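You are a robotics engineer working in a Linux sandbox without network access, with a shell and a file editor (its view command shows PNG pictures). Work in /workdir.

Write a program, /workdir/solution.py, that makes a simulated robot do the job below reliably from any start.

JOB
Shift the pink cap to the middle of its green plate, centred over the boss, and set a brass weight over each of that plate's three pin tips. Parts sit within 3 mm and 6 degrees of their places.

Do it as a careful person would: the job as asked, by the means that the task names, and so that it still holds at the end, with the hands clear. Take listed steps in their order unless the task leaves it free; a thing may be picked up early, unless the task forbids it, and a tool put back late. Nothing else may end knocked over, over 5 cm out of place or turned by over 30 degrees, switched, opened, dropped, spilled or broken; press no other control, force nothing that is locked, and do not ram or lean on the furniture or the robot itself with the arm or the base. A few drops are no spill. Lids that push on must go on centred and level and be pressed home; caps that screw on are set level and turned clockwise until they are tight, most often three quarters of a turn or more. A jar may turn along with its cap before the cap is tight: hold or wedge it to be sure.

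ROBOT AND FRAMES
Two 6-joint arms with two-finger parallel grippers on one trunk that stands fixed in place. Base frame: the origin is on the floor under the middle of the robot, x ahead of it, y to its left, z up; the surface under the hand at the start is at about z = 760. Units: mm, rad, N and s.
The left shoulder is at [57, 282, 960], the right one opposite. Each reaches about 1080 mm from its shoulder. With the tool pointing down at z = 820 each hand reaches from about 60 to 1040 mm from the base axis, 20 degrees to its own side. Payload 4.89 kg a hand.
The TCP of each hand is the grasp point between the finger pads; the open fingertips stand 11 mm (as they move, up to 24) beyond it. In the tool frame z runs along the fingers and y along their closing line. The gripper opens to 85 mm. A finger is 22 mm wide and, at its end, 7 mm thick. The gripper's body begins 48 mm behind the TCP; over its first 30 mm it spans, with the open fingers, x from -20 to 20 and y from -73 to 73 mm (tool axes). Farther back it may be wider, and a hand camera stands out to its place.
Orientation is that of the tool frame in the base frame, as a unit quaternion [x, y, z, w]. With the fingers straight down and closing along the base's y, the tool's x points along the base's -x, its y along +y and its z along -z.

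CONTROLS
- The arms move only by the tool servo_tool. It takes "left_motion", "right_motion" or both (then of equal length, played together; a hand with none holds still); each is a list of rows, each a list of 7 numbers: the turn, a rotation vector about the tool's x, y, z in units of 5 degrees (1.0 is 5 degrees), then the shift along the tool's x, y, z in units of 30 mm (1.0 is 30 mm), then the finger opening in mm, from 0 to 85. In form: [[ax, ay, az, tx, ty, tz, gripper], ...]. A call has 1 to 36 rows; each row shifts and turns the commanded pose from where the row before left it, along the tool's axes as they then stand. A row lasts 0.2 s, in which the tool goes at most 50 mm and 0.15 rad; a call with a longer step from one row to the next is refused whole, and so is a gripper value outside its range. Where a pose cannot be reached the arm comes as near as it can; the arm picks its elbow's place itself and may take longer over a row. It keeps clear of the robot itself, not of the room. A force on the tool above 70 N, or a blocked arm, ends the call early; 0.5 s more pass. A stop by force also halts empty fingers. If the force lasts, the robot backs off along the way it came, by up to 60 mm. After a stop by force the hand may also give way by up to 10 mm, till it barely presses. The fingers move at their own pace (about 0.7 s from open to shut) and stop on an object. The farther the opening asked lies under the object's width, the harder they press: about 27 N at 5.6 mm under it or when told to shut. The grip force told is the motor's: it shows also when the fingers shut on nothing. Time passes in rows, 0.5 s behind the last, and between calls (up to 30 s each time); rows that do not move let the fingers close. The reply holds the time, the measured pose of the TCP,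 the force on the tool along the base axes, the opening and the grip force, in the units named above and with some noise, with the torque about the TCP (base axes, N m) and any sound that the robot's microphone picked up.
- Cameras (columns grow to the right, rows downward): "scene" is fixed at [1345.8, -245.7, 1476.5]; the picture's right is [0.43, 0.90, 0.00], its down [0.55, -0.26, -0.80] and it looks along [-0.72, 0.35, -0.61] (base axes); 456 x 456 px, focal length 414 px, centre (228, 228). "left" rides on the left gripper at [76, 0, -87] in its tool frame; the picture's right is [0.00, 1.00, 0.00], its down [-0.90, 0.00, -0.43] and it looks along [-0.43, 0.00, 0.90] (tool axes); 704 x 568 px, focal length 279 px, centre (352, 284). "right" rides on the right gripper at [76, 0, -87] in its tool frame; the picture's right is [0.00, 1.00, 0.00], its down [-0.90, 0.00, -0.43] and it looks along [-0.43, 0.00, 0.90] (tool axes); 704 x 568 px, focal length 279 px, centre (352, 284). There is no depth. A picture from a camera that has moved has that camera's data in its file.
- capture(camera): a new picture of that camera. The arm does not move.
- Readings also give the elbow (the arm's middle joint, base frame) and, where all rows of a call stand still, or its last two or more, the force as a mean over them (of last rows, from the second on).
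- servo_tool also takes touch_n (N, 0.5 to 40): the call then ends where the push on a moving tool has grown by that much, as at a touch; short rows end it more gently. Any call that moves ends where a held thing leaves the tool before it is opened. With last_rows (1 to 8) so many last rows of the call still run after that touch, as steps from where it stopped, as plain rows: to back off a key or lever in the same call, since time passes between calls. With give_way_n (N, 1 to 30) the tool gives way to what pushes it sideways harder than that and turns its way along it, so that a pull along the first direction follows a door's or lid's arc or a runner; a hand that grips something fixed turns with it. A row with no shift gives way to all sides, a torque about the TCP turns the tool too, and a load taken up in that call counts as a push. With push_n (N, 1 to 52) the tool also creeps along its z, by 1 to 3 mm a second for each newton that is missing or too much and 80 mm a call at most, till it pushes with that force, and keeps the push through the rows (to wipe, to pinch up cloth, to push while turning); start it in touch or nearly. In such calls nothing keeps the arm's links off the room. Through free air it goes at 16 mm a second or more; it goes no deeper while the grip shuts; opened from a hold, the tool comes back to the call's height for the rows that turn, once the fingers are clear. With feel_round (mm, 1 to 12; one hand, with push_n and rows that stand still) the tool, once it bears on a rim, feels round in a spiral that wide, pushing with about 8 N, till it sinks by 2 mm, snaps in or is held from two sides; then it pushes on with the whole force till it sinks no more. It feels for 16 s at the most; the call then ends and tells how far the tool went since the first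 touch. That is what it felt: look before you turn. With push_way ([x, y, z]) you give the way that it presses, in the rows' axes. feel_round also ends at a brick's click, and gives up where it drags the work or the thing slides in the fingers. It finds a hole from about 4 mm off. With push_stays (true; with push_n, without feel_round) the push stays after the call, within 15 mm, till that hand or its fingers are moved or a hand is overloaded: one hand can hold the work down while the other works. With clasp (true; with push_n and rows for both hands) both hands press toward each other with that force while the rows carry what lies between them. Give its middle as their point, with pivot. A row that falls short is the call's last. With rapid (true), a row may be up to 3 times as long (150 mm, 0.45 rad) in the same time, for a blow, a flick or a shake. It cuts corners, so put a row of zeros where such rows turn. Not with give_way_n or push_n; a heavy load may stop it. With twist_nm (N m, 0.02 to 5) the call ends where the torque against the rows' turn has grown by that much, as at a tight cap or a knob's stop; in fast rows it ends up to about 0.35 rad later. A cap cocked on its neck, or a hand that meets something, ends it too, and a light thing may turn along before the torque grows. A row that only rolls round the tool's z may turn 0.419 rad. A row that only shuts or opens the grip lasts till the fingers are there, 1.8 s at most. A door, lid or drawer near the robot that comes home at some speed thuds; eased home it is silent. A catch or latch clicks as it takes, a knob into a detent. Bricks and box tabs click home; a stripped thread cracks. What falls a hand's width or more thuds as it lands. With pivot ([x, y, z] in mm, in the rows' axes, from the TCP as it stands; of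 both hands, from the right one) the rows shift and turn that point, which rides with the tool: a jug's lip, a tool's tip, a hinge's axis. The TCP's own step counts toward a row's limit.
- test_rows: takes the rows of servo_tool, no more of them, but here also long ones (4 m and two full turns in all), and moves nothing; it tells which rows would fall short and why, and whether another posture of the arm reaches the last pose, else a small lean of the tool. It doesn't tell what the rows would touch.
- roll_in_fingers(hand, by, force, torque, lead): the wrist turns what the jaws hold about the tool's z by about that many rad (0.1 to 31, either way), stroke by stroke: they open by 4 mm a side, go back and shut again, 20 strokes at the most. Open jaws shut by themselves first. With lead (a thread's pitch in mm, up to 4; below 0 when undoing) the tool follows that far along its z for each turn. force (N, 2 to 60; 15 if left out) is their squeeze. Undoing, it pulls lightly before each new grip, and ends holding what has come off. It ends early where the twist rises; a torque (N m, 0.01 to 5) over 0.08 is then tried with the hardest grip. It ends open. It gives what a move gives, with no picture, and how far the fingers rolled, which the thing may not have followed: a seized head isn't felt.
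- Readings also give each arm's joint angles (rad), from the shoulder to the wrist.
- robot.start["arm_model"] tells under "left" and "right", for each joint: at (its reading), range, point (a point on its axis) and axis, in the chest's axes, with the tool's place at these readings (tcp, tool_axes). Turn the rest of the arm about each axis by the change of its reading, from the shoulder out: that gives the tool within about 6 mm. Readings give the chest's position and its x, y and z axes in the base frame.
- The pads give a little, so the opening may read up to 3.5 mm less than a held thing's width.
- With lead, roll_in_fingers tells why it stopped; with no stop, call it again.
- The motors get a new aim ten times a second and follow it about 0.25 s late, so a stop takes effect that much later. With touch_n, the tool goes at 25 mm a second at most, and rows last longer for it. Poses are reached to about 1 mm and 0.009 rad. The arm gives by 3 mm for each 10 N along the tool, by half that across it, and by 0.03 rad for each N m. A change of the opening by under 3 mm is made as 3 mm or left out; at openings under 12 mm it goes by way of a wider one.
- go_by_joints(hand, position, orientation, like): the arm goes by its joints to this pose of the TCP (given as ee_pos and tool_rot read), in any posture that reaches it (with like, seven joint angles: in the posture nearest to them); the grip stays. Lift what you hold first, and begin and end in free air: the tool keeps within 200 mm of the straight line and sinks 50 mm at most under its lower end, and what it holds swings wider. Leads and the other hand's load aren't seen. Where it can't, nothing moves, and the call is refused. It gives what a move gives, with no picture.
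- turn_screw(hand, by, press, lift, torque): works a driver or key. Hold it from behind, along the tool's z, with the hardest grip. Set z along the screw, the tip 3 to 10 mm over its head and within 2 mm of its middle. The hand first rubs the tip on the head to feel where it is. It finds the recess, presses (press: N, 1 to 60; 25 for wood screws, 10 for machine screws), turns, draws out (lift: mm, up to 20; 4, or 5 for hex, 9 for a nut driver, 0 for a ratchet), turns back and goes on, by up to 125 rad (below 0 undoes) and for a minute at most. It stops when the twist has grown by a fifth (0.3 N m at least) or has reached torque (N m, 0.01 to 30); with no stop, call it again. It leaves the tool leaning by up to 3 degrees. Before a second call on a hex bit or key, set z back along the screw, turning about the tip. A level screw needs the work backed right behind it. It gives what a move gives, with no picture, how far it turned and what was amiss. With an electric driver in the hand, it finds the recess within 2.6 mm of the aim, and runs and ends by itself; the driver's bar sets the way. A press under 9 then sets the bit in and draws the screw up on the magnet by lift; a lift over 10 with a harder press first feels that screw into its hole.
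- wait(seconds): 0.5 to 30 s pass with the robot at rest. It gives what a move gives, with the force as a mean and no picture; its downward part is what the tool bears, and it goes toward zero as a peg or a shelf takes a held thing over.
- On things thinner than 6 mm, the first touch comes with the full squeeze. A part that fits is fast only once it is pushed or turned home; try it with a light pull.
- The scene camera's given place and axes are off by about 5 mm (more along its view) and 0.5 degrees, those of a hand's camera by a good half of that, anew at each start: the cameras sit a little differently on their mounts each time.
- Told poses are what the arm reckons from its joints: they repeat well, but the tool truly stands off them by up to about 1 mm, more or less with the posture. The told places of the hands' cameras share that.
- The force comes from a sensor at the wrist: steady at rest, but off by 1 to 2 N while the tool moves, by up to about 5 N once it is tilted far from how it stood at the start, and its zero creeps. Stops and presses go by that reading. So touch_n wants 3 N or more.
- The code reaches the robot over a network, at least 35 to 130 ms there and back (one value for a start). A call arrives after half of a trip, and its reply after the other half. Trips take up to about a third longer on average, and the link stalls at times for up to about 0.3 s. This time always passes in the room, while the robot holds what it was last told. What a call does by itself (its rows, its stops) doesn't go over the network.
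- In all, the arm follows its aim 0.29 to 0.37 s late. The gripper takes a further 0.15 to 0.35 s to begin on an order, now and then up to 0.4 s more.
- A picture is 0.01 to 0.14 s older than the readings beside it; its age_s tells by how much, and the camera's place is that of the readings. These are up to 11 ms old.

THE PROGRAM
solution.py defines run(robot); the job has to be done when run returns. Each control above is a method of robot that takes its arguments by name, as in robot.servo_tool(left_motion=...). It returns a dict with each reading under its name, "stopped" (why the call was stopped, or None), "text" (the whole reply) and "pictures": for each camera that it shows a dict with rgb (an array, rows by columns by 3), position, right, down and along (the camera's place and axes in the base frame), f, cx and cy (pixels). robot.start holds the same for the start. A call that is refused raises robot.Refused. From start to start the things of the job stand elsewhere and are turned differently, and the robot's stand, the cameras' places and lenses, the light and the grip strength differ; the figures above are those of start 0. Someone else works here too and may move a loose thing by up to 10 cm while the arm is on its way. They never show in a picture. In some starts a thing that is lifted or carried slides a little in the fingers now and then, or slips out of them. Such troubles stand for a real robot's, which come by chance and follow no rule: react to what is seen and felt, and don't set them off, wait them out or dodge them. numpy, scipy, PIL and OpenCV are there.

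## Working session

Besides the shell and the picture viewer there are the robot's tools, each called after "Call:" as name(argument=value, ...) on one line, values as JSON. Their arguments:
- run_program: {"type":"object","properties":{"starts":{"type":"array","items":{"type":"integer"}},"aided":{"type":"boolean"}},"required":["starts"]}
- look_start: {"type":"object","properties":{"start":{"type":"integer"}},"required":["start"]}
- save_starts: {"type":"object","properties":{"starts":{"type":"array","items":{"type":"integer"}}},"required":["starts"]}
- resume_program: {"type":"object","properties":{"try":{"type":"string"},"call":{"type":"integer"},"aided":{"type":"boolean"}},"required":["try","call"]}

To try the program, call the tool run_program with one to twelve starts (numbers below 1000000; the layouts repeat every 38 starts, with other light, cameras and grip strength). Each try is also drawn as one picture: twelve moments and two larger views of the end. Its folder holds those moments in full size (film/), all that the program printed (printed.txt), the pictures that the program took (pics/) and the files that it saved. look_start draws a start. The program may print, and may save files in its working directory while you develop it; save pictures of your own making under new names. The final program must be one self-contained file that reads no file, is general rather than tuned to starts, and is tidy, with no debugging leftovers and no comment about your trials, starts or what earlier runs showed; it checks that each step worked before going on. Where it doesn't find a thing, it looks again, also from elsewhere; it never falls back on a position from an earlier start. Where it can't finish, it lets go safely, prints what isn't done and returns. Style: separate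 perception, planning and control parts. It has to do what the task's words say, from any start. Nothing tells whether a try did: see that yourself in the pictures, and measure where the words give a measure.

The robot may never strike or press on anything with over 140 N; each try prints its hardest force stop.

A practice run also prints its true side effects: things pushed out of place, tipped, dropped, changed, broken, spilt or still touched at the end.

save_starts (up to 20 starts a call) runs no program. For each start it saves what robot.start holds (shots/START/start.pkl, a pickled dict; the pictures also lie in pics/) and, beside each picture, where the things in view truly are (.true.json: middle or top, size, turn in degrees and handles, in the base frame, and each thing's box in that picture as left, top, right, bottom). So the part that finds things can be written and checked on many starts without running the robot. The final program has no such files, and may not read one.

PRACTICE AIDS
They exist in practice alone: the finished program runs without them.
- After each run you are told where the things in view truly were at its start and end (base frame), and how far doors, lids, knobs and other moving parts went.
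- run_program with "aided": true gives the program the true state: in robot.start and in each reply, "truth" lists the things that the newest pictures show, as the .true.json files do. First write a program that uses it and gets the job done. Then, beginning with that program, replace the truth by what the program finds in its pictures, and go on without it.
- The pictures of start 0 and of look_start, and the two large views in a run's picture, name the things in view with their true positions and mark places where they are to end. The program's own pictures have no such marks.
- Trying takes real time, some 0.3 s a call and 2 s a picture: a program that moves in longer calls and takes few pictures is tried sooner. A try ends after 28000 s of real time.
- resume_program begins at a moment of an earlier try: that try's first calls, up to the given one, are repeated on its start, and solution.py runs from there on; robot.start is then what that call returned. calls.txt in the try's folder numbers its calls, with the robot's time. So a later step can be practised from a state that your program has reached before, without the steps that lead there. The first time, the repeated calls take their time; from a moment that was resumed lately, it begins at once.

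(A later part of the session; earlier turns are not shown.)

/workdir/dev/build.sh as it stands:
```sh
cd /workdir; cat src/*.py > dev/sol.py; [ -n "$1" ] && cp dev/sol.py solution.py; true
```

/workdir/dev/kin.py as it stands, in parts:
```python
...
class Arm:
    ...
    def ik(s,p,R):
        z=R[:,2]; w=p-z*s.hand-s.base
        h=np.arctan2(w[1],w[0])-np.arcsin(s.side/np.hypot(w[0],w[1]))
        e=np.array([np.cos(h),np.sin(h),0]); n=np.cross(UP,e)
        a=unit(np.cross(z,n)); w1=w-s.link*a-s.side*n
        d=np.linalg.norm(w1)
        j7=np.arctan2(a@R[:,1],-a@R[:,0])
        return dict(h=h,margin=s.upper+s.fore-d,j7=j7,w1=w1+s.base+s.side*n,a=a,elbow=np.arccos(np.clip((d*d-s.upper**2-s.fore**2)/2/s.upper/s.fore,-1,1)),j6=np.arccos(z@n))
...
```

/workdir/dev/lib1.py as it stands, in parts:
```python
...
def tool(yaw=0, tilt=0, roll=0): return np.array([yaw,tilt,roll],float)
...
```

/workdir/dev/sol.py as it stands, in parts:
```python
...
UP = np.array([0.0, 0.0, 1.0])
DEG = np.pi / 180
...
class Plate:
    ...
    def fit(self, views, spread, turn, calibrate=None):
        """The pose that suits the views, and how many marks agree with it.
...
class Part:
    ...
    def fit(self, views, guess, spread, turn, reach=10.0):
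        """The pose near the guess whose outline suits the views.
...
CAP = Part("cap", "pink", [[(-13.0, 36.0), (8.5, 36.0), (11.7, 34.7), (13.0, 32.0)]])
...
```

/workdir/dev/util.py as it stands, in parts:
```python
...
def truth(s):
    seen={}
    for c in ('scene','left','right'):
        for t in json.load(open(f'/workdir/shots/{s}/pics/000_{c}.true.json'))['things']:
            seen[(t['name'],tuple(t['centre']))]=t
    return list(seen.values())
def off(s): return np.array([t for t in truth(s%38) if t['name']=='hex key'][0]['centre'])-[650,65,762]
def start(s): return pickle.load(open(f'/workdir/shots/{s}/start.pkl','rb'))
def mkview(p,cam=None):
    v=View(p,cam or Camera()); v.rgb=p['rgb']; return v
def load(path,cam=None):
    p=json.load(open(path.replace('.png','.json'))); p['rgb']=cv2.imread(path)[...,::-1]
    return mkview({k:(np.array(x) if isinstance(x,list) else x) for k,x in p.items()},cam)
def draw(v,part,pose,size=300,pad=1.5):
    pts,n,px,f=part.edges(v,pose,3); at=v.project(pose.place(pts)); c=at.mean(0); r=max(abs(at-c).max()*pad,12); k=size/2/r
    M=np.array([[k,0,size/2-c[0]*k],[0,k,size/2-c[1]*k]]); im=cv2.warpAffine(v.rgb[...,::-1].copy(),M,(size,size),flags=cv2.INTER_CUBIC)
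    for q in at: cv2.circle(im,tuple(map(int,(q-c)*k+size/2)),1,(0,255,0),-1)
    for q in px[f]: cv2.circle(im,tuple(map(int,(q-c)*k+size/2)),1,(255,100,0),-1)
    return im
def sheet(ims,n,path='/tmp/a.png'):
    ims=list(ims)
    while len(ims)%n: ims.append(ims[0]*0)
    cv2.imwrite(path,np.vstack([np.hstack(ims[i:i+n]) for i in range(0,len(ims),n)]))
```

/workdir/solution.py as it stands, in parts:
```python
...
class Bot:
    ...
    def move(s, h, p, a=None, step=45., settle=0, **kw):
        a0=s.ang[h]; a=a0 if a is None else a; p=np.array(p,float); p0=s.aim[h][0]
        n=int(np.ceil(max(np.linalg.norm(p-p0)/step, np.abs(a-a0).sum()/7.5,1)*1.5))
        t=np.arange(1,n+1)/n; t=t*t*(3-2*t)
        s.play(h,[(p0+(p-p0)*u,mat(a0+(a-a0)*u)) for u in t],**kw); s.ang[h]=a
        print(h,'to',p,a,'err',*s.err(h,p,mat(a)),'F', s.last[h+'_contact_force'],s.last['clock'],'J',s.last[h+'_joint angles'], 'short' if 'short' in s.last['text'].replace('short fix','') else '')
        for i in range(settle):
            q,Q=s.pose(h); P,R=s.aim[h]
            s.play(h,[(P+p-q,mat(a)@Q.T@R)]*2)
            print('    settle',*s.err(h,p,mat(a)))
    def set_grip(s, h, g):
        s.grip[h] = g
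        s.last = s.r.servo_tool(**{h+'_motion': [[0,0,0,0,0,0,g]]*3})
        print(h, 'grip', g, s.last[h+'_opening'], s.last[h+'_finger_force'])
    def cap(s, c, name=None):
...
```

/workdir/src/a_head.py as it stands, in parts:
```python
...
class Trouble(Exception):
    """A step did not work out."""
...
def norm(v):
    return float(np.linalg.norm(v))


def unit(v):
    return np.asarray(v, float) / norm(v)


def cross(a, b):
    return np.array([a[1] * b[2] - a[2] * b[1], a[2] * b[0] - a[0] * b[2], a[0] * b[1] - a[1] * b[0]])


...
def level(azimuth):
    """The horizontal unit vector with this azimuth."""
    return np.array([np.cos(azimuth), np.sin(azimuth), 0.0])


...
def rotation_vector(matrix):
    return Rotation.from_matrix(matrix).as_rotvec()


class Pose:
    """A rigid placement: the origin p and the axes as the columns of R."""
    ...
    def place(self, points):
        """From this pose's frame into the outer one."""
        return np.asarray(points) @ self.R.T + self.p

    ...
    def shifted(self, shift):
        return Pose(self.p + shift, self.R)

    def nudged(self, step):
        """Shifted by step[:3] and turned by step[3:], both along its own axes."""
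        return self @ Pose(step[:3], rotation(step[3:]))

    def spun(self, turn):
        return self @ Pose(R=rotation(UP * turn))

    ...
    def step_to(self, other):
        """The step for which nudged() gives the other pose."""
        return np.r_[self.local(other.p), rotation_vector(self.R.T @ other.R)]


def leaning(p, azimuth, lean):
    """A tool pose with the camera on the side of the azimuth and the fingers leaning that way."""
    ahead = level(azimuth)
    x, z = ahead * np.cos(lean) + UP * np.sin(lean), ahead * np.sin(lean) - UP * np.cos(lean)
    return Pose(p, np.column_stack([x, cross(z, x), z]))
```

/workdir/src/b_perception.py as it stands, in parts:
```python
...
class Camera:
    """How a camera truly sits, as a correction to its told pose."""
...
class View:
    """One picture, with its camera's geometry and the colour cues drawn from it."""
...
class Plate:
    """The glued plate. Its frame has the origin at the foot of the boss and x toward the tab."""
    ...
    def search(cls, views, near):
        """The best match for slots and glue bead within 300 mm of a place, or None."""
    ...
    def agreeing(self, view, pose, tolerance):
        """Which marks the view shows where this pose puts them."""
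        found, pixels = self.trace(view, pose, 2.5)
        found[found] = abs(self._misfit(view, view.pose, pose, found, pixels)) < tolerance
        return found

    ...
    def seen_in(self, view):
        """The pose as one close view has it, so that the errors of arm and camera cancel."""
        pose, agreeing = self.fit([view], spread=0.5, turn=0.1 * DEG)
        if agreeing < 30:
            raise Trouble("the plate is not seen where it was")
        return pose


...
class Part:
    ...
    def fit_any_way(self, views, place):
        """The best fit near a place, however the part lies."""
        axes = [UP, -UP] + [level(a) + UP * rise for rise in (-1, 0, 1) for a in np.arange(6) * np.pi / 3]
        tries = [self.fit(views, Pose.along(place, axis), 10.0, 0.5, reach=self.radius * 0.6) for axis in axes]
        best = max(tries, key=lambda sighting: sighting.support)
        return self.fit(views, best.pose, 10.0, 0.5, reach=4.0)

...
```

View /tmp/a.png

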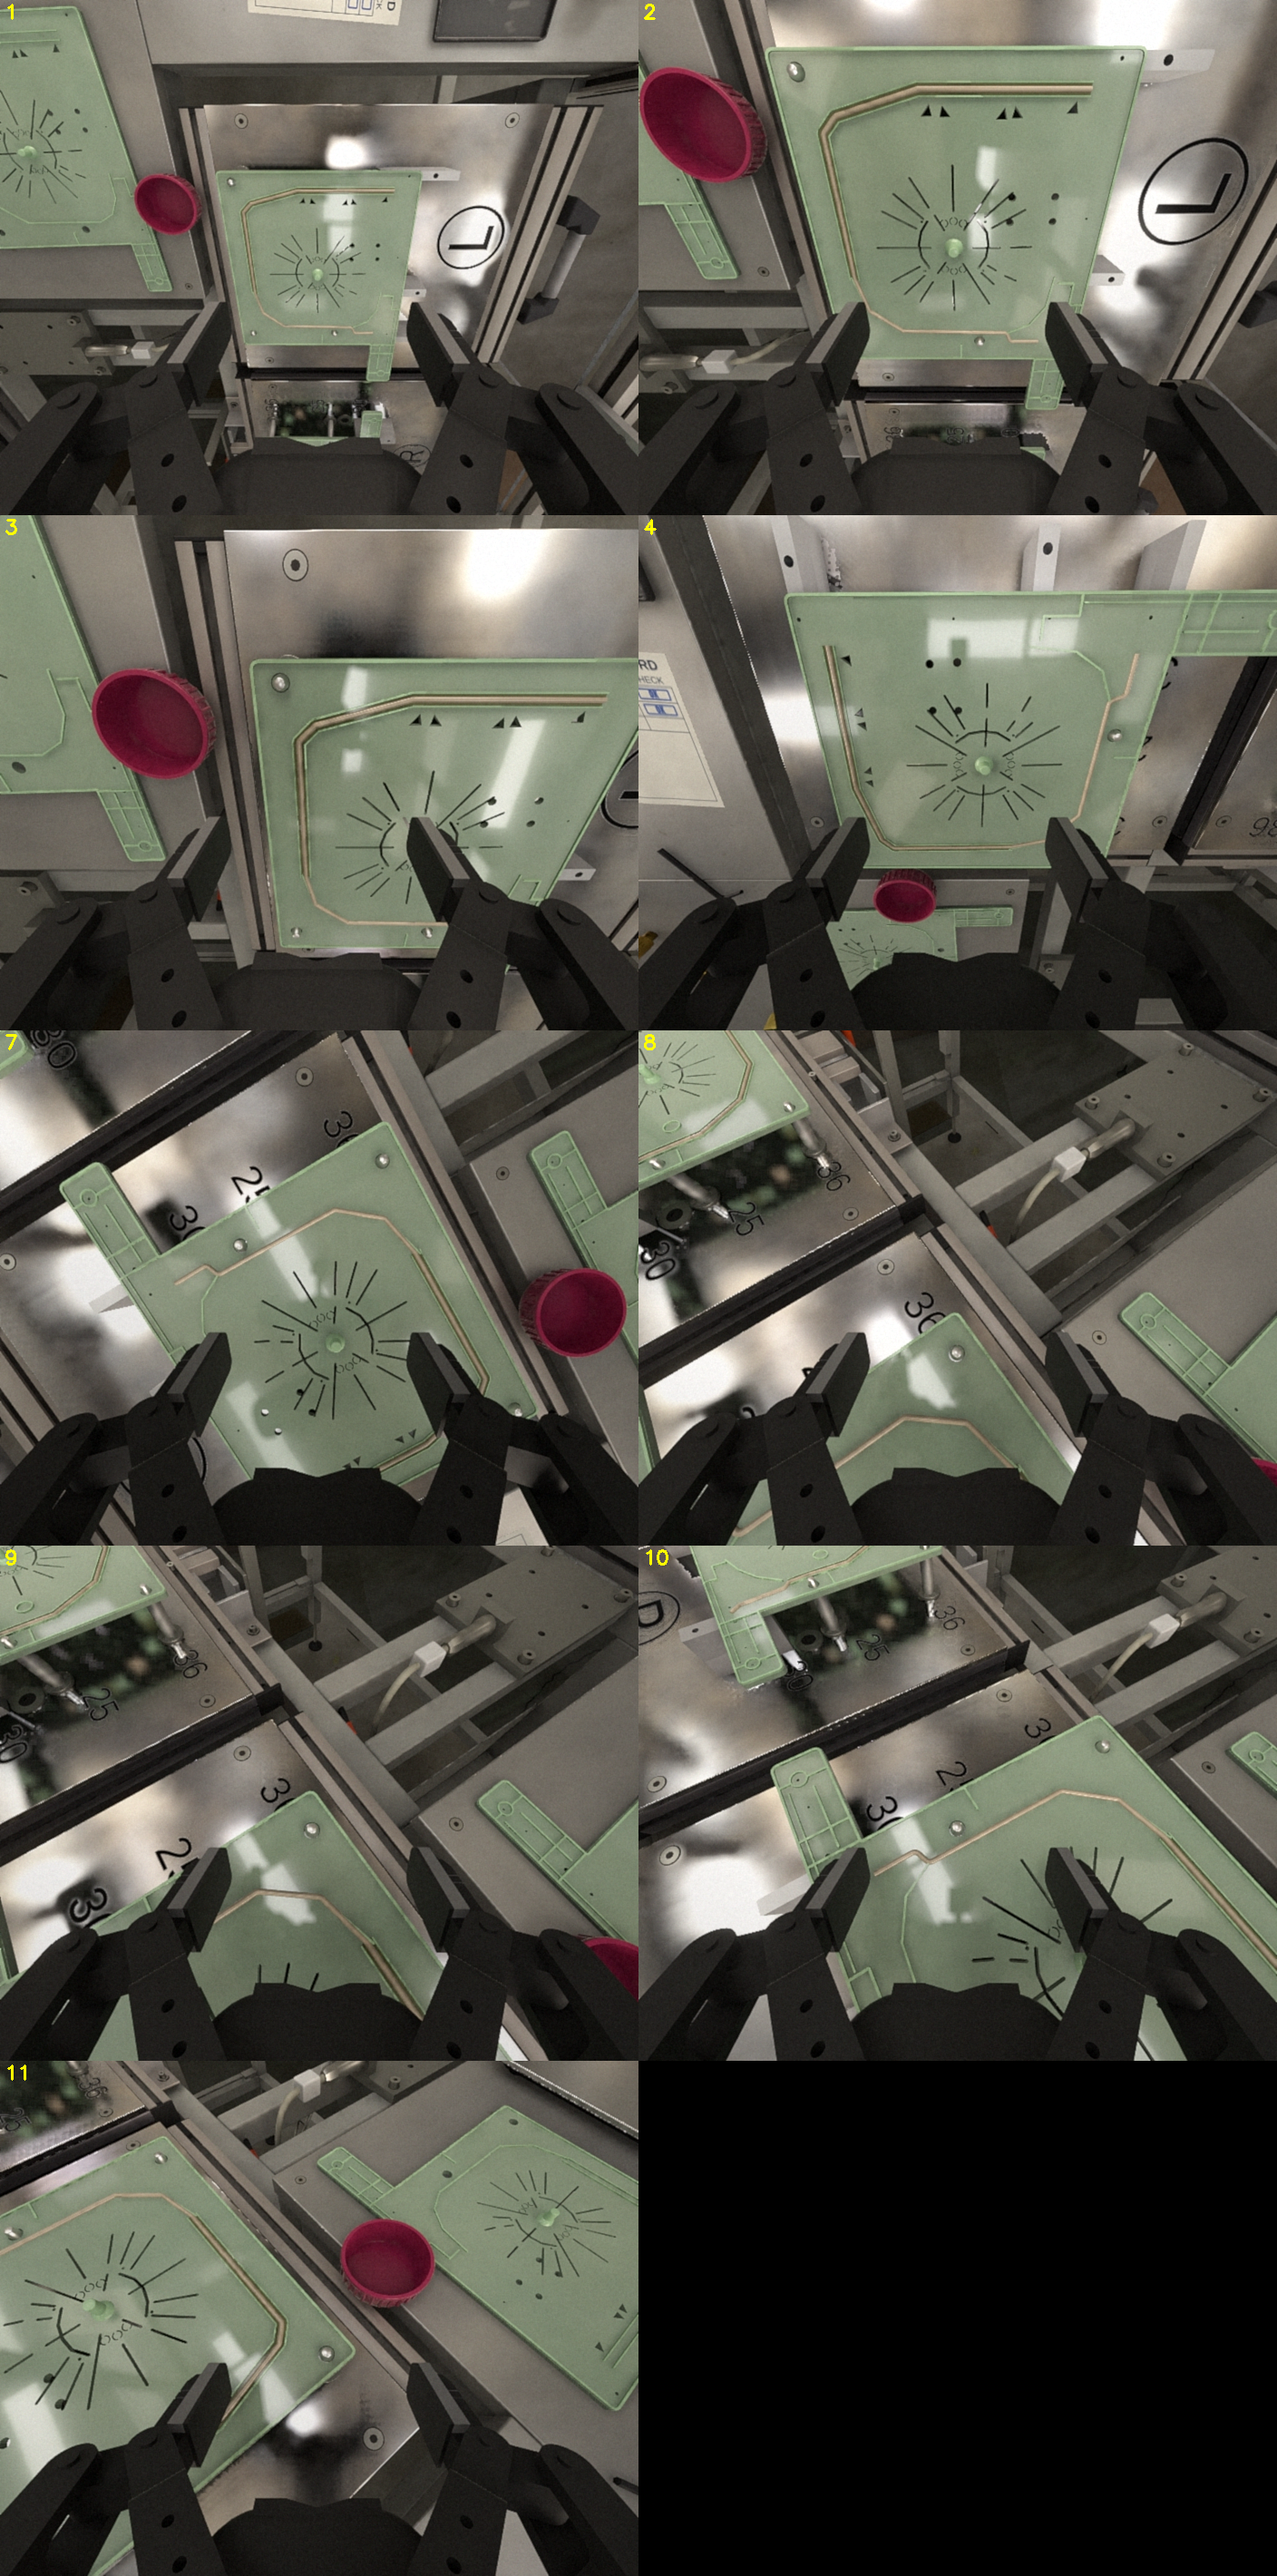

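```bash
cd /workdir; sh dev/build.sh; cat > dev/t5.py <<'E'
from util import *
from kin import Arm
for s in (36,37):
    cam=Camera(); R=[pickle.load(open(f'/workdir/runs/005_start{s}/cap_{i}.pkl','rb')) for i in range(1,15)]
    vs=[mkview(r['pictures']['left'],cam) for r in R]
    cap=[t for t in truth(s) if t['name']=='pink cap'][0]; print(cap)
    t=time.time(); pl=Plate.search(vs[:1],cap['centre']); print(pl.pose.p-off(s),time.time()-t)
    for sel in ([0,1],[1,3,4],[0,1,3,4],[1,3,4,6],[0,1,5,6,11],range(14)):
        cam.correction=Pose(); t=time.time()
        pose,n=pl.fit([vs[i] for i in sel],8,3*DEG,calibrate=cam)
        print(list(sel),pose.p-off(s),np.degrees(rotation_vector(pose.R)),n,cam.correction.p,np.degrees(rotation_vector(cam.correction.R)),round(time.time()-t,2))
    pl.pose=pose
    for i,v in enumerate(vs):
        try:
            q=pl.seen_in(v); print(i+1,q.place(Plate.PINS[0])-pose.place(Plate.PINS[0]),q.p-pose.p,pl.agreeing(v,q,1).sum())
        except Trouble as e: print(i+1,e)
    ims=[]
    for sel in ([0,1],[1,2,3],[2,6],[2,6,10]):
        t=time.time(); b=CAP.fit_any_way([vs[i] for i in sel],np.array(cap['centre'])+[4,3,5])
        print(sel,b.pose.p-cap['centre'],b.pose.axis,b.support,time.time()-t)
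    ims=[draw(vs[i],CAP,b.pose) for i in (0,1,2,3,6,10)]
    sheet(ims,3,f'/tmp/a{s}.png')
    A=Arm(start(s),'left')
    for r in R:
        r=r['read']; k=A.ik(np.array(r['left_ee_pos']),Rotation.from_quat(r['left_tool_rot']).as_matrix())
        print(r['left_joint angles'],np.round([k['h'],k['elbow'],k['j6'],k['j7'],k['margin']],3), r['left_elbow'])
E
cd dev; python t5.py; python -c "
import cv2,numpy as np
cv2.imwrite('/tmp/a.png',np.vstack([cv2.imread('/tmp/a36.png'),cv2.imread('/tmp/a37.png')]))"
```

```text
{'name': 'pink cap', 'centre': [797.0, 42.0, 773.0], 'size': [73.0, 72.0, 26.0], 'yaw': -1.0, 'tilt': 180, 'foot_top_z': [760.0, 786.0]}
[982.43 224.52 803.7 ] 0.6198046207427979
[0, 1] [982.41 223.22 803.05] [-0.   -0.   -0.12] 542 [ 0.34  0.11 -0.24] [ 0.1  -0.23  0.37] 0.1
[1, 3, 4] [981.29 223.49 803.18] [-0.   -0.   -0.04] 762 [ 0.84  0.74 -0.43] [ 0.57 -0.29  0.18] 0.14
[0, 1, 3, 4] [981.22 223.44 803.37] [-0.   -0.   -0.11] 1062 [ 0.77 -0.58 -0.79] [ 0.17 -0.28  0.28] 0.19
[1, 3, 4, 6] [981.3  223.51 802.09] [-0.   -0.    0.05] 986 [ 0.61 -0.4   0.34] [ 0.38 -0.22  0.11] 0.19
[0, 1, 5, 6, 11] [981.22 223.46 802.45] [-0. -0.  0.] 1264 [ 0.98 -1.33 -0.06] [ 0.08 -0.31  0.16] 0.22
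[0, 1, 2, 3, 4, 5, 6, 7, 8, 9, 10, 11, 12, 13] [981.25 223.55 802.53] [-0.   -0.    0.02] 3067 [ 0.62 -1.31  0.17] [ 0.09 -0.23  0.16] 0.61
1 [-0.28  0.18  0.07] [-0.31  0.14  0.07] 348
2 [ 0.29 -0.06 -0.33] [ 0.22 -0.13 -0.33] 206
3 [0.06 0.12 0.25] [-0.03  0.03  0.25] 231
4 [-0.02 -0.13  0.05] [ 0.05 -0.06  0.05] 263
5 [-0.04 -0.   -0.28] [-0.04 -0.01 -0.28] 260
6 [-0.08 -0.01 -0.23] [-0.05  0.02 -0.23] 247
7 [-0.14 -0.05 -0.53] [-0.07  0.01 -0.53] 259
8 [-0.25  0.17 -0.22] [-0.2   0.22 -0.22] 66
9 [-0.38  0.08 -0.19] [-0.36  0.11 -0.19] 61
10 [-0.05 -0.28  0.05] [ 0.04 -0.18  0.05] 121
11 [-0.01  0.09  0.29] [-0.1  -0.    0.29] 199
12 [-0.15 -0.03  0.18] [-0.06  0.07  0.18] 208
13 [ 0.14 -0.02  0.09] [ 0.16 -0.    0.09] 341
14 [-0.09  0.12  0.32] [-0.18  0.02  0.32] 327
[0, 1] [-0.04 -1.37  2.12] [ 0.02  0.14 -0.99] 0.7777777777777778 0.2700202465057373
[1, 2, 3] [-0.16 -1.99  1.45] [ 0.02  0.12 -0.99] 0.8819444444444444 0.39655065536499023
[2, 6] [-0.27 -2.46  4.46] [-0.02 -0.15  0.99] 0.7222222222222223 0.27904653549194336
[2, 6, 10] [-0.19 -2.66  4.41] [-0.02 -0.15  0.99] 0.8055555555555556 0.39290904998779297
[0.08, 0.672, 0.0, 1.028, 1.7, 1.571, 0.08] [ -0.08   1.03   1.57  -0.08 105.27] [323.0, 391.9, 1293.0]
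[0.072, 0.948, 0.0, 0.791, 1.74, 1.571, 0.072] [-0.07  0.79  1.57 -0.07 63.18] [404.1, 388.0, 1207.9]
[0.171, 0.895, 0.0, 0.995, 1.892, 1.571, 0.171] [-0.17  0.99  1.57 -0.17 98.74] [386.1, 355.9, 1226.0]
[0.073, 0.888, 0.0, 0.902, 1.792, 1.571, -1.499] [-0.07  0.9   1.57  1.5  81.42] [388.0, 389.0, 1228.1]
[0.075, 0.89, 0.0, 0.901, 1.789, 1.573, 1.642] [-0.07  0.9   1.57 -1.64 81.39] [389.0, 388.0, 1226.9]
[0.073, 0.89, 0.0, 0.899, 1.787, 1.571, 2.175] [-0.07  0.9   1.57 -2.17 80.67] [388.9, 388.8, 1227.0]
[0.023, 0.853, 0.0, 1.143, 2.307, 1.401, 2.669] [ -0.02   1.14   1.74  -2.67 129.82] [380.0, 406.2, 1239.0]
[0.07, 1.072, 0.0, 1.065, 2.85, 1.197, 2.737] [ -0.07   1.06   1.95  -2.74 112.9 ] [432.0, 387.0, 1163.2]
[0.059, 1.037, 0.0, 1.162, 2.904, 1.19, 2.74] [ -0.06   1.16   1.95  -2.74 133.58] [424.9, 392.1, 1176.0]
[-0.084, 0.981, 0.0, 1.279, 2.95, 1.155, 2.686] [  0.09   1.28   1.99  -2.69 161.26] [412.1, 443.2, 1196.9]
[0.045, 0.717, 0.0, 1.862, 3.25, 1.124, 2.653] [ -0.04   1.86   2.02  -2.65 328.84] [338.9, 399.9, 1279.8]
[-0.061, 0.801, 0.0, 1.639, 3.14, 1.169, 2.71] [  0.06   1.64   1.97  -2.71 259.  ] [365.1, 432.1, 1255.8]
[0.03, 0.56, 0.0, 1.463, 2.328, 1.41, 2.676] [ -0.03   1.46   1.73  -2.67 208.48] [286.0, 406.0, 1320.1]
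[0.08, 0.698, 0.0, 1.115, 1.812, 1.576, 0.084] [ -0.08   1.11   1.56  -0.09 123.43] [332.1, 390.9, 1286.0]
{'name': 'pink cap', 'centre': [813.0, -5.0, 773.0], 'size': [73.0, 72.0, 26.0], 'yaw': -50.0, 'tilt': 180, 'foot_top_z': [760.0, 786.0]}
[984.3  224.02 798.79] 0.5876319408416748
[0, 1] [984.32 224.12 798.19] [ 0.   -0.    0.15] 641 [-0.04  0.07 -0.17] [ 0.08  0.03 -0.13] 0.09
[1, 3, 4] [981.85 225.28 798.25] [-0.   -0.    0.24] 925 [ 0.92 -1.82 -1.14] [ 0.18  0.11 -0.25] 0.14
[0, 1, 3, 4] [981.82 225.22 798.54] [-0.   -0.    0.06] 1256 [ 1.18 -2.08 -1.43] [ 0.07  0.02 -0.09] 0.19
[1, 3, 4, 6] [981.84 225.23 802.91] [-0.   -0.    0.09] 1188 [ 1.25  0.38 -5.35] [ 0.23  0.01 -0.13] 0.18
[0, 1, 5, 6, 11] [981.86 225.21 802.91] [-0.   -0.    0.03] 1384 [ 1.29 -0.14 -5.24] [ 0.09 -0.02 -0.07] 0.22
[0, 1, 2, 3, 4, 5, 6, 7, 8, 9, 10, 11, 12, 13] [981.79 225.2  802.67] [-0.   -0.    0.04] 3277 [ 1.46 -0.06 -4.92] [ 0.14 -0.04 -0.07] 0.56
1 [-0.23  0.03  0.02] [-0.28 -0.01  0.02] 340
2 [ 0.21  0.13 -0.32] [ 0.21  0.13 -0.32] 305
3 [-0.1  -0.06  0.13] [-0.14 -0.1   0.13] 199
4 [-0.06 -0.19 -0.22] [ 0.   -0.13 -0.22] 315
5 [-0.    0.03  0.01] [0.01 0.04 0.01] 307
6 [-0.06 -0.06  0.15] [0.01 0.01 0.15] 295
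7 [ 0.11  0.   -0.29] [ 0.12  0.01 -0.29] 261
8 [-0.09  0.27  0.01] [-0.13  0.24  0.01] 65
9 [-0.08  0.16  0.12] [-0.1   0.13  0.12] 56
10 [-0.12 -0.14 -0.15] [-0.06 -0.07 -0.15] 129
11 [0.02 0.03 0.08] [0.03 0.04 0.08] 193
12 [-0.08 -0.2   0.17] [-0.08 -0.2   0.17] 196
13 [-0.15 -0.01  0.34] [-0.12  0.03  0.34] 329
14 [-0.02  0.05  0.1 ] [-0.08 -0.02  0.1 ] 335
[0, 1] [ 0.4  -0.41  1.6 ] [-0.02  0.14 -0.99] 0.8263888888888888 0.2694878578186035
[1, 2, 3] [ 0.02 -1.32  4.12] [-0.01 -0.15  0.99] 0.8263888888888888 0.38724327087402344
[2, 6] [-0.32 -0.78  4.46] [-0.02 -0.14  0.99] 0.6966324200913242 0.29120826721191406
[2, 6, 10] [ 0.1  -1.04  4.6 ] [-0.   -0.16  0.99] 0.7638888888888888 0.3781428337097168
[0.145, 0.71, 0.0, 0.962, 1.672, 1.571, 0.145] [-0.15  0.96  1.57 -0.15 92.61] [332.9, 373.0, 1282.0]
[0.131, 0.993, 0.0, 0.707, 1.698, 1.571, 0.131] [-0.13  0.71  1.57 -0.13 50.5 ] [412.0, 365.9, 1191.9]
[0.232, 0.951, 0.0, 0.89, 1.841, 1.571, 0.23] [-0.23  0.89  1.57 -0.23 79.36] [395.0, 334.0, 1207.1]
[0.136, 0.929, 0.0, 0.827, 1.756, 1.571, -1.436] [-0.14  0.83  1.57  1.44 68.94] [396.0, 366.9, 1214.7]
[0.134, 0.925, 0.0, 0.834, 1.761, 1.571, 1.702] [-0.14  0.83  1.57 -1.7  69.89] [395.9, 367.1, 1215.9]
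[0.136, 0.927, 0.0, 0.833, 1.759, 1.571, 2.236] [-0.14  0.83  1.57 -2.23 69.52] [396.1, 367.1, 1215.2]
[0.091, 0.883, 0.0, 1.089, 2.288, 1.433, 2.737] [ -0.09   1.09   1.71  -2.74 118.13] [386.1, 383.1, 1230.0]
[0.133, 1.105, 0.0, 0.99, 2.817, 1.239, 2.78] [-0.13  0.99  1.9  -2.78 97.86] [434.9, 362.9, 1150.9]
[0.124, 1.068, 0.0, 1.1, 2.892, 1.239, 2.78] [ -0.12   1.1    1.9   -2.78 120.24] [429.0, 367.1, 1165.1]
[-0.014, 0.998, 0.0, 1.248, 2.962, 1.206, 2.738] [  0.01   1.25   1.94  -2.74 153.65] [416.9, 417.9, 1190.1]
[0.131, 0.745, 0.0, 1.81, 3.26, 1.178, 2.721] [ -0.13   1.81   1.96  -2.72 312.02] [345.0, 375.0, 1272.1]
[0.017, 0.819, 0.0, 1.602, 3.138, 1.229, 2.77] [ -0.02   1.6    1.91  -2.77 247.77] [369.9, 407.1, 1250.2]
[0.101, 0.59, 0.0, 1.421, 2.328, 1.429, 2.742] [ -0.1    1.42   1.71  -2.74 197.19] [294.1, 389.1, 1313.0]
[0.145, 0.731, 0.0, 1.058, 1.794, 1.571, 0.154] [ -0.14   1.06   1.57  -0.15 111.77] [340.0, 372.0, 1276.1]
```

View /tmp/a.png

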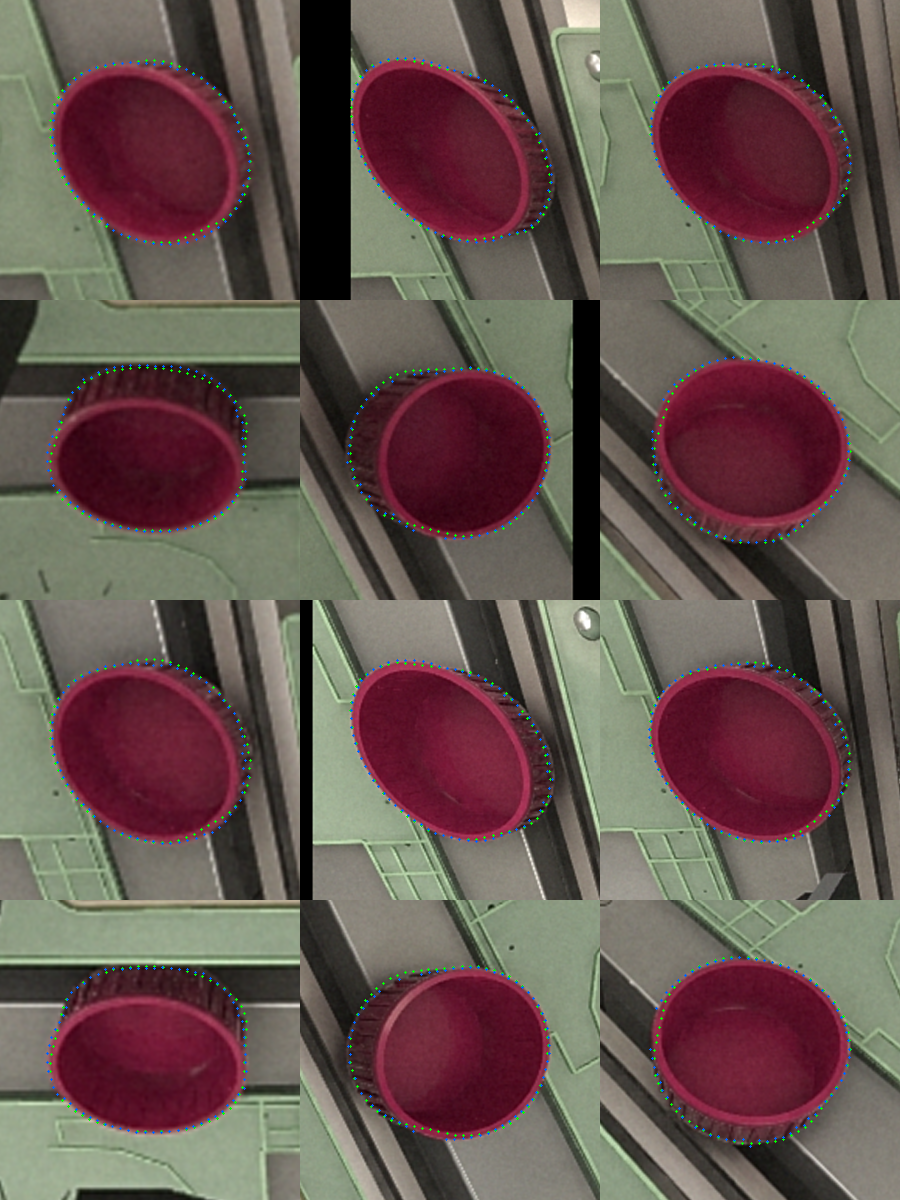

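```bash
cd /workdir/dev; cat > t6.py <<'E'
from util import *
ims=[]
def crop(v,name,box=None):
    m=(v.maps[name]>0).astype('u1'); n,l,st,c=cv2.connectedComponentsWithStats(m); k=1+st[1:,4].argmax()
    x,y,w,h,_=st[k]; r=max(w,h)*.65; k=160/r; c=(x+w/2,y+h/2)
    M=np.array([[k,0,160-c[0]*k],[0,k,160-c[1]*k]])
    a=cv2.warpAffine(v.rgb[...,::-1].copy(),M,(320,320),flags=cv2.INTER_CUBIC)
    a=(255*(a/255.)**.7).astype('u1')
    b=cv2.warpAffine(v.maps[name],M,(320,320)); b=cv2.applyColorMap(np.clip(128+b*200,0,255).astype('u1'),cv2.COLORMAP_JET)
    return [a,b]
L=lambda r,i:mkview(list(pickle.load(open(f'../runs/{r}/cap_{i}.pkl','rb'))['pictures'].values())[0])
for r,i,n in [('004_start1',1,'pink'),('004_start1',2,'pink'),('005_start36',4,'pink'),('005_start36',7,'pink')]+[('004_start1',i,'brass') for i in (4,5,6,7)]:
    ims+=crop(L(r,i),n)
sheet(ims,4)
E
python t6.py
```

```text
(no output)
```

View /tmp/a.png

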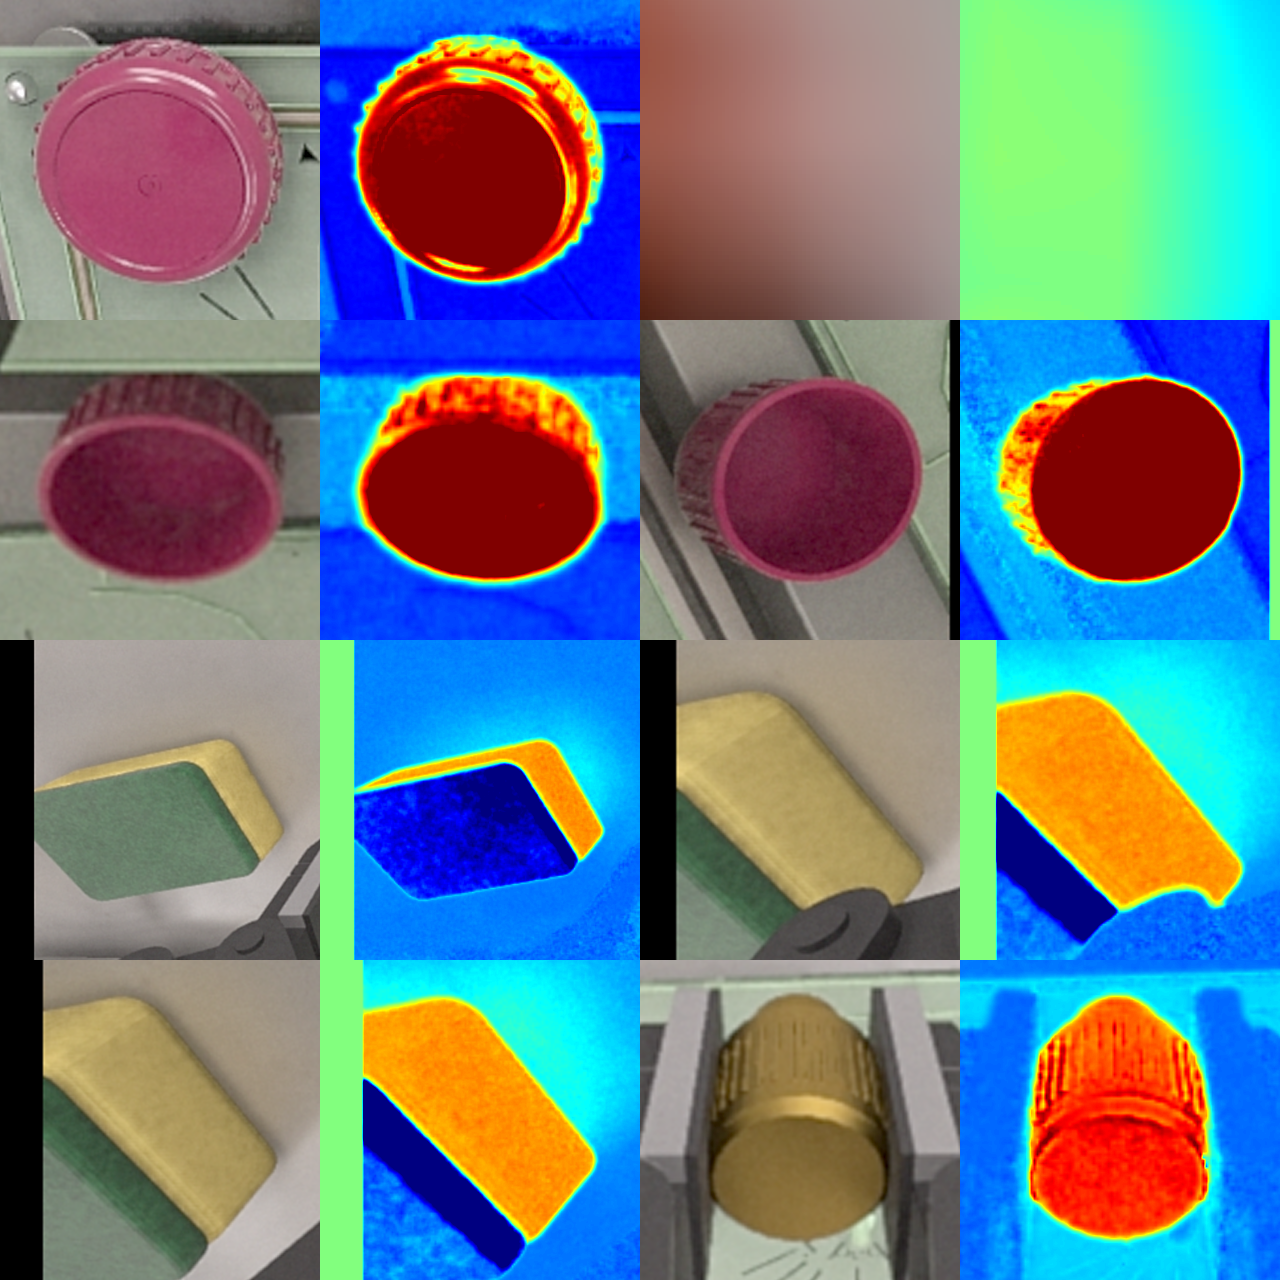

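```bash
cd /workdir; cat > src/c_planning.py <<'E'
# ======================================================================================
# Planning
# ======================================================================================

Posture = namedtuple("Posture", "wrist angles joint slack")


class Arm:
    """One arm: a turning base, two links in an upright plane, and a wrist of three joints."""

    ROLL_LIMIT = 2.93

    def __init__(self, start, side):
        model, chest = start["arm_model"][side], np.array(start["chest position"])
        points, tcp = np.array(model["point"]) + chest, np.array(model["tcp"]) + chest
        normal, pointing = unit(model["axis"][1]), np.array(model["tool_axes"][2])
        self.base = points[0]
        self.span = norm(cross(points[3] - points[1], normal)) + norm(cross(points[4] - points[3], normal))
        self.hand = (tcp - points[5]) @ pointing
        wrist = tcp - pointing * self.hand
        self.link = abs((wrist - points[5]) @ unit(model["axis"][5]))
        self.offset = (wrist - self.base) @ normal

    def heading(self, place):
        x, y, _ = place - self.base
        return np.arctan2(y, x) - np.arcsin(np.clip(self.offset / np.hypot(x, y), -1, 1))

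    def posture(self, tool):
        """The wrist's place and angles, the place of its first joint, and the reach to spare."""
        wrist = tool.p - tool.axis * self.hand
        ahead = level(self.heading(wrist))
        normal = cross(UP, ahead)
        link = unit(cross(tool.axis, normal))
        angles = np.array([np.arctan2(link[2], link @ ahead), np.arccos(tool.axis @ normal),
                           np.arctan2(link @ tool.R[:, 1], -link @ tool.R[:, 0])])
        joint = wrist - self.link * link
        return Posture(wrist, angles, joint, self.span - norm(joint - self.offset * normal - self.base))

    def reaches(self, tool, spare=2.0):
        posture = self.posture(tool)
        off_the_trunk = min(posture.wrist[0], posture.joint[0]) > self.base[0] + 150
        return off_the_trunk and abs(posture.angles[2]) < self.ROLL_LIMIT and spare < posture.slack < 520

    def path(self, start, goal):
        """A function from 0..1 to tool poses on the way, on which no wrist joint winds up."""
        if norm(start.step_to(goal)[3:]) < 0.1 and norm(goal.p - start.p) < 150:
            return lambda share: start.nudged(share * start.step_to(goal))
        first, last = self.posture(start), self.posture(goal)

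        def pose_at(share):
            wrist = first.wrist + share * (last.wrist - first.wrist)
            pitch, swing, roll = first.angles + share * (last.angles - first.angles)
            ahead = level(self.heading(wrist))
            normal, link = cross(UP, ahead), ahead * np.cos(pitch) + UP * np.sin(pitch)
            z = normal * np.cos(swing) + cross(normal, link) * np.sin(swing)
            p = np.r_[(wrist + z * self.hand)[:2], start.p[2] + share * (goal.p[2] - start.p[2])]
            return Pose(p, np.column_stack([-link, cross(link, z), z])).spun(roll)

        return pose_at

E
cat > src/d_control.py <<'E'
# ======================================================================================
# Control
# ======================================================================================

class Hand:
    """Drives one arm and its gripper, and takes its pictures."""

    CRUISE = Plate.HEIGHT + 90.0
    ROWS_PER_CALL = 36

    def __init__(self, robot, side):
        self.robot, self.side = robot, side
        self.arm, self.camera = Arm(robot.start, side), Camera()
        self.readings, self.opening = robot.start, 85.0
        self.aim = self.pose

    def reading(self, name):
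        return self.readings[f"{self.side}_{name}"]

    @property
    def pose(self):
        return Pose(self.reading("ee_pos"), Rotation.from_quat(self.reading("tool_rot")).as_matrix())

    def look(self):
        return View(self.robot.capture(camera=self.side)["pictures"][self.side], self.camera)

    def _play(self, poses, **options):
        """Sends the tool through the poses. Tells why it was stopped, or None."""
        for first in range(0, len(poses), self.ROWS_PER_CALL):
            rows = []
            for pose in poses[first:first + self.ROWS_PER_CALL]:
                step = self.aim.step_to(pose)
                rows.append([*map(float, np.r_[step[3:] / (5 * DEG), step[:3] / 30]), float(self.opening)])
                self.aim = pose
            self.readings = self.robot.servo_tool(**{f"{self.side}_motion": rows}, **options)
            if self.readings["stopped"]:
                self.aim = self.pose
                return self.readings["stopped"]
        return None

    def _way(self, start, goal, stride):
        """Poses from start to goal, at most a stride apart, easing in and out."""
        path = self.arm.path(start, goal)
        samples = [path(share) for share in np.linspace(0, 1, 13)]
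        steps = np.array([a.step_to(b) for a, b in zip(samples, samples[1:])])
        rows = 12 * max(np.linalg.norm(steps[:, :3], axis=1).max() / stride,
                        np.linalg.norm(steps[:, 3:], axis=1).max() / 0.13)
        count = int(rows) + (4 if rows > 2 else 1)
        speeds = np.minimum(np.minimum(np.arange(count) + 1, count - np.arange(count)), 3 if rows > 2 else 1)
        return [path(share) for share in np.cumsum(speeds) / speeds.sum()]

    def move(self, *goals, stride=42.0):
        """Goes through free air by way of the goals and checks that it arrives."""
        ends = [self.aim, *goals]
        stopped = self._play([pose for a, b in zip(ends, goals) for pose in self._way(a, b, stride)])
        miss = self.aim.step_to(self.pose)
        if norm(miss[:3]) > 2.0 or norm(miss[3:]) > 0.02:
            self.aim = self.pose
        if stopped or norm(miss[:3]) > 6.0 or norm(miss[3:]) > 0.06:
            raise Trouble(f"the {self.side} hand did not get where it was sent ({stopped or 'out of reach'})")

    def travel(self, goal):
        """Goes to the goal, above everything that stands on the bench."""
        def lifted(pose):
            return [pose.shifted(UP * (self.CRUISE - pose.p[2]))] if pose.p[2] < self.CRUISE - 1 else []

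        self.move(*lifted(self.aim), *lifted(goal), goal)

    def feel(self, goal, stride, force):
        """Creeps toward the goal until the tool meets that force. Tells whether it did."""
        count = int(norm(goal.p - self.aim.p) / stride) + 1
        path = self.arm.path(self.aim, goal)
        return self._play([path((i + 1) / count) for i in range(count)], touch_n=force) is not None

    def set_opening(self, opening):
        """Moves the fingers and tells the opening that they came to."""
        self.opening = opening
        self._play([self.aim] * 4)
        return self.reading("opening")

E
sh dev/build.sh; cd dev; python - <<'E'
from util import *
st=start(1); A=Arm(st,'left')
a=Pose(st['left_ee_pos'],Rotation.from_quat(st['left_tool_rot']).as_matrix()); b=leaning((900,100,890),-35*DEG,45*DEG)
p=A.path(a,b); print(a.step_to(p(0)),b.step_to(p(1)),p(.5).p,A.posture(b))
for s in (24,36,14): 
    print(s,off(s)); 
    for t in truth(s): print('  ',t['name'],t['centre'],t.get('size'),t.get('tilt'))
E
```

```text
[ 0.  0.  0.  0. -0. -0.] [ 0.  0.  0. -0.  0. -0.] [761.63 196.64 983.5 ] Posture(wrist=array([ 759.83,  198.15, 1061.11]), angles=array([ 0.72,  1.91, -2.78]), joint=array([685.5 , 207.35, 994.94]), slack=169.18946098156619)
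24 [50.  0.  0.]
   pink cap [910.0, 254.0, 816.0] [73.0, 72.0, 26.0] 2
   brass weight [675.0, -45.0, 775.0] [24.0, 24.0, 30.0] 0
   brass weight [614.0, -154.0, 775.0] [24.0, 24.0, 30.0] 0
   brass weight [602.0, -21.0, 775.0] [24.0, 24.0, 30.0] 0
   sponge [710.0, -320.0, 776.0] None None
   ink pad [715.0, 395.0, 768.0] [110.0, 144.0, 16.0] 0
   hex key [700.0, 65.0, 762.0] [95.0, 36.0, 5.0] 0
   batch card [715.0, 235.0, 760.0] None None
   blank left-hand green plate [923.0, -111.0, 767.0] [223.0, 323.0, 15.0] 0
   rubber stamp [735.0, 510.0, 799.0] [62.0, 32.0, 78.0] 0
   bench scale tare button [851.0, -446.0, 779.0] None None
   sample cup [760.0, -510.0, 793.0] [62.0, 60.0, 65.0] 0
   bench scale [950.0, -375.0, 769.0] [220.0, 260.0, 18.0] 0
36 [-100.    0.    0.]
   pink cap [797.0, 42.0, 773.0] [73.0, 72.0, 26.0] 180
   brass weight [499.0, -102.0, 775.0] [24.0, 24.0, 30.0] 0
   brass weight [421.0, -58.0, 775.0] [24.0, 24.0, 30.0] 0
   brass weight [403.0, 23.0, 775.0] [24.0, 24.0, 30.0] 0
   batch card [565.0, 235.0, 760.0] None None
   ink pad [565.0, 395.0, 768.0] [110.0, 144.0, 16.0] 0
   sponge [560.0, -320.0, 776.0] None None
   rubber stamp [585.0, 510.0, 799.0] [62.0, 32.0, 78.0] 0
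   glued left-hand green plate [917.0, 226.0, 805.0] [223.0, 323.0, 15.0] 0
   blank left-hand green plate [773.0, -111.0, 767.0] [223.0, 323.0, 15.0] 0
   hex key [550.0, 65.0, 762.0] [95.0, 36.0, 5.0] 0
   short fixture drawer [891.0, 355.0, 750.0] None None
   bench scale tare button [701.0, -446.0, 779.0] None None
   sample cup [610.0, -510.0, 793.0] [62.0, 60.0, 65.0] 0
   bench scale [800.0, -375.0, 769.0] [220.0, 260.0, 18.0] 0
14 [-50. -50.   0.]
   pink cap [801.0, 71.0, 796.0] [73.0, 72.0, 26.0] 49
   brass weight [447.0, -238.0, 775.0] [24.0, 24.0, 30.0] 0
   brass weight [398.0, -44.0, 775.0] [24.0, 24.0, 30.0] 0
   brass weight [450.0, -45.0, 775.0] [24.0, 24.0, 30.0] 0
   sponge [610.0, -370.0, 776.0] None None
   batch card [615.0, 185.0, 760.0] None None
   hex key [600.0, 15.0, 762.0] [95.0, 36.0, 5.0] 0
   ink pad [615.0, 345.0, 768.0] [110.0, 144.0, 16.0] 0
   bench scale tare button [751.0, -496.0, 779.0] None None
   sample cup [660.0, -560.0, 793.0] [62.0, 60.0, 65.0] 0
   blank left-hand green plate [823.0, -161.0, 767.0] [223.0, 323.0, 15.0] 0
   bench scale [850.0, -425.0, 769.0] [220.0, 260.0, 18.0] 0
   rubber stamp [635.0, 460.0, 799.0] [62.0, 32.0, 78.0] 0
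```

```bash
cd /workdir; cat > dev/x1.py <<'E'
import pickle
np.set_printoptions(suppress=True,precision=2,linewidth=200)
N=[0]
def shot(h,tag=''):
    r=h.robot.capture(camera=h.side); r['read']=h.readings; N[0]+=1; r['tag']=tag
    pickle.dump(r,open(f'cap_{N[0]}.pkl','wb')); print('shot',N[0],tag,[(t['name'],t['centre'],t.get('tilt'),t.get('yaw')) for t in r.get('truth',[]) if t['name'] in('pink cap','brass weight')])
    return r
def thing(r,name,near):
    return min((np.array(t['centre']) for t in r['truth'] if t['name']==name),key=lambda c:norm(c-near))
def run(robot):
    L,R=Hand(robot,'left'),Hand(robot,'right')
    R.move(leaning((330,-620,1100),np.pi,0))
    L.move(leaning((560,200,1100),np.pi,0)); shot(L,'bench')
    S=np.array([560,250,0.])
    for az,ln in [(180,0),(180,-30),(180,-40),(180,-45),(180,-50),(180,-55),(-90,30),(-90,45),(-90,50),(-90,55),(-90,60),(-90,65)]:
        L.travel(leaning(S+UP*850,az*DEG,ln*DEG))
        t=L.feel(leaning(S+UP*765,az*DEG,ln*DEG),4,4)
        print(az,ln,t,L.pose.p,L.reading('contact_force'),L.reading('wrist_torque'),L.readings['stopped'])
    B=np.array([1031.5,224.5,802])
    for p,az,ln in [((950,224,920),180,0),((1000,200,900),-90,0),((980,224,900),-30,20),((960,224,890),-30,45)]:
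        L.travel(leaning(p,az*DEG,ln*DEG)); r=shot(L,'calib')
    def inspect(c,tag):
        for dy in (-100,100):
            L.travel(leaning(np.r_[c[:2],890]-level(-40*DEG)*50+level(50*DEG)*dy,-40*DEG,30*DEG)); r=shot(L,tag)
        return r
    def pick(p,az,ln,w,tag):
        L.opening=w; T=leaning(p,az*DEG,ln*DEG); L.travel(T.shifted(UP*55)); shot(L,tag+' hover'); L.move(T,stride=15); shot(L,tag+' open')
        print('grip',L.set_opening(0 if w<80 else 60),L.reading('finger_force'),L.pose.p,L.reading('contact_force')); shot(L,tag+' shut'); L.move(T.shifted(UP*60),stride=15); shot(L,tag+' lifted')
    def put(p,az,ln,w,tag):
        T=leaning(p,az*DEG,ln*DEG); L.travel(T.shifted(UP*20)); shot(L,tag+' over'); L.move(T.shifted(UP*8),stride=10)
        t=L.feel(T.shifted(UP*-5),1.2,4); print('put',t,L.pose.p-p,L.reading('contact_force'),L.readings['stopped'])
        L.set_opening(w); L.move(T.shifted(UP*60),stride=15); return shot(L,tag+' left')
    c=thing(r,'pink cap',B); inspect(c,'cap up')
    pick(c+UP*9,-30,15,85,'cap15'); r=put(S+UP*782,-60,15,85,'cap15')
    c=thing(r,'pink cap',S); inspect(c,'cap up')
    pick(c+UP*11,-90,50,85,'cap50'); r=put(S+UP*796.5+level(90*DEG)*0,90,-40,85,'cap-40')
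    robot.wait(seconds=5)
    c=thing(r,'pink cap',S); r=inspect(c,'cap side'); c=thing(r,'pink cap',S)
    pick(c+level(90*DEG)*11,90,-40,85,'cap side'); r=put(B+UP*24,-25,50,85,'cap final')
    r=inspect(np.array([602,-21,775.]),'weight'); c=thing(r,'brass weight',np.array([602,-21,775.]))
    pick(c+UP*12-level(-60*DEG)*5,-60,15,44,'w15'); put(B+Plate.PINS[2]+UP*27-level(-30*DEG)*5,-30,15,44,'w15')
    r=inspect(np.array([675,-45,775.]),'weight'); c=thing(r,'brass weight',np.array([675,-45,775.]))
    pick(c+UP*16-level(-70*DEG)*12,-70,48,44,'w48'); r=put(S+UP*784,90,-42,44,'w lay')
    robot.wait(seconds=5)
    inspect(S,'weight lying')
E
cat dev/sol.py dev/x1.py > solution.py
```

```text
(no output)
```

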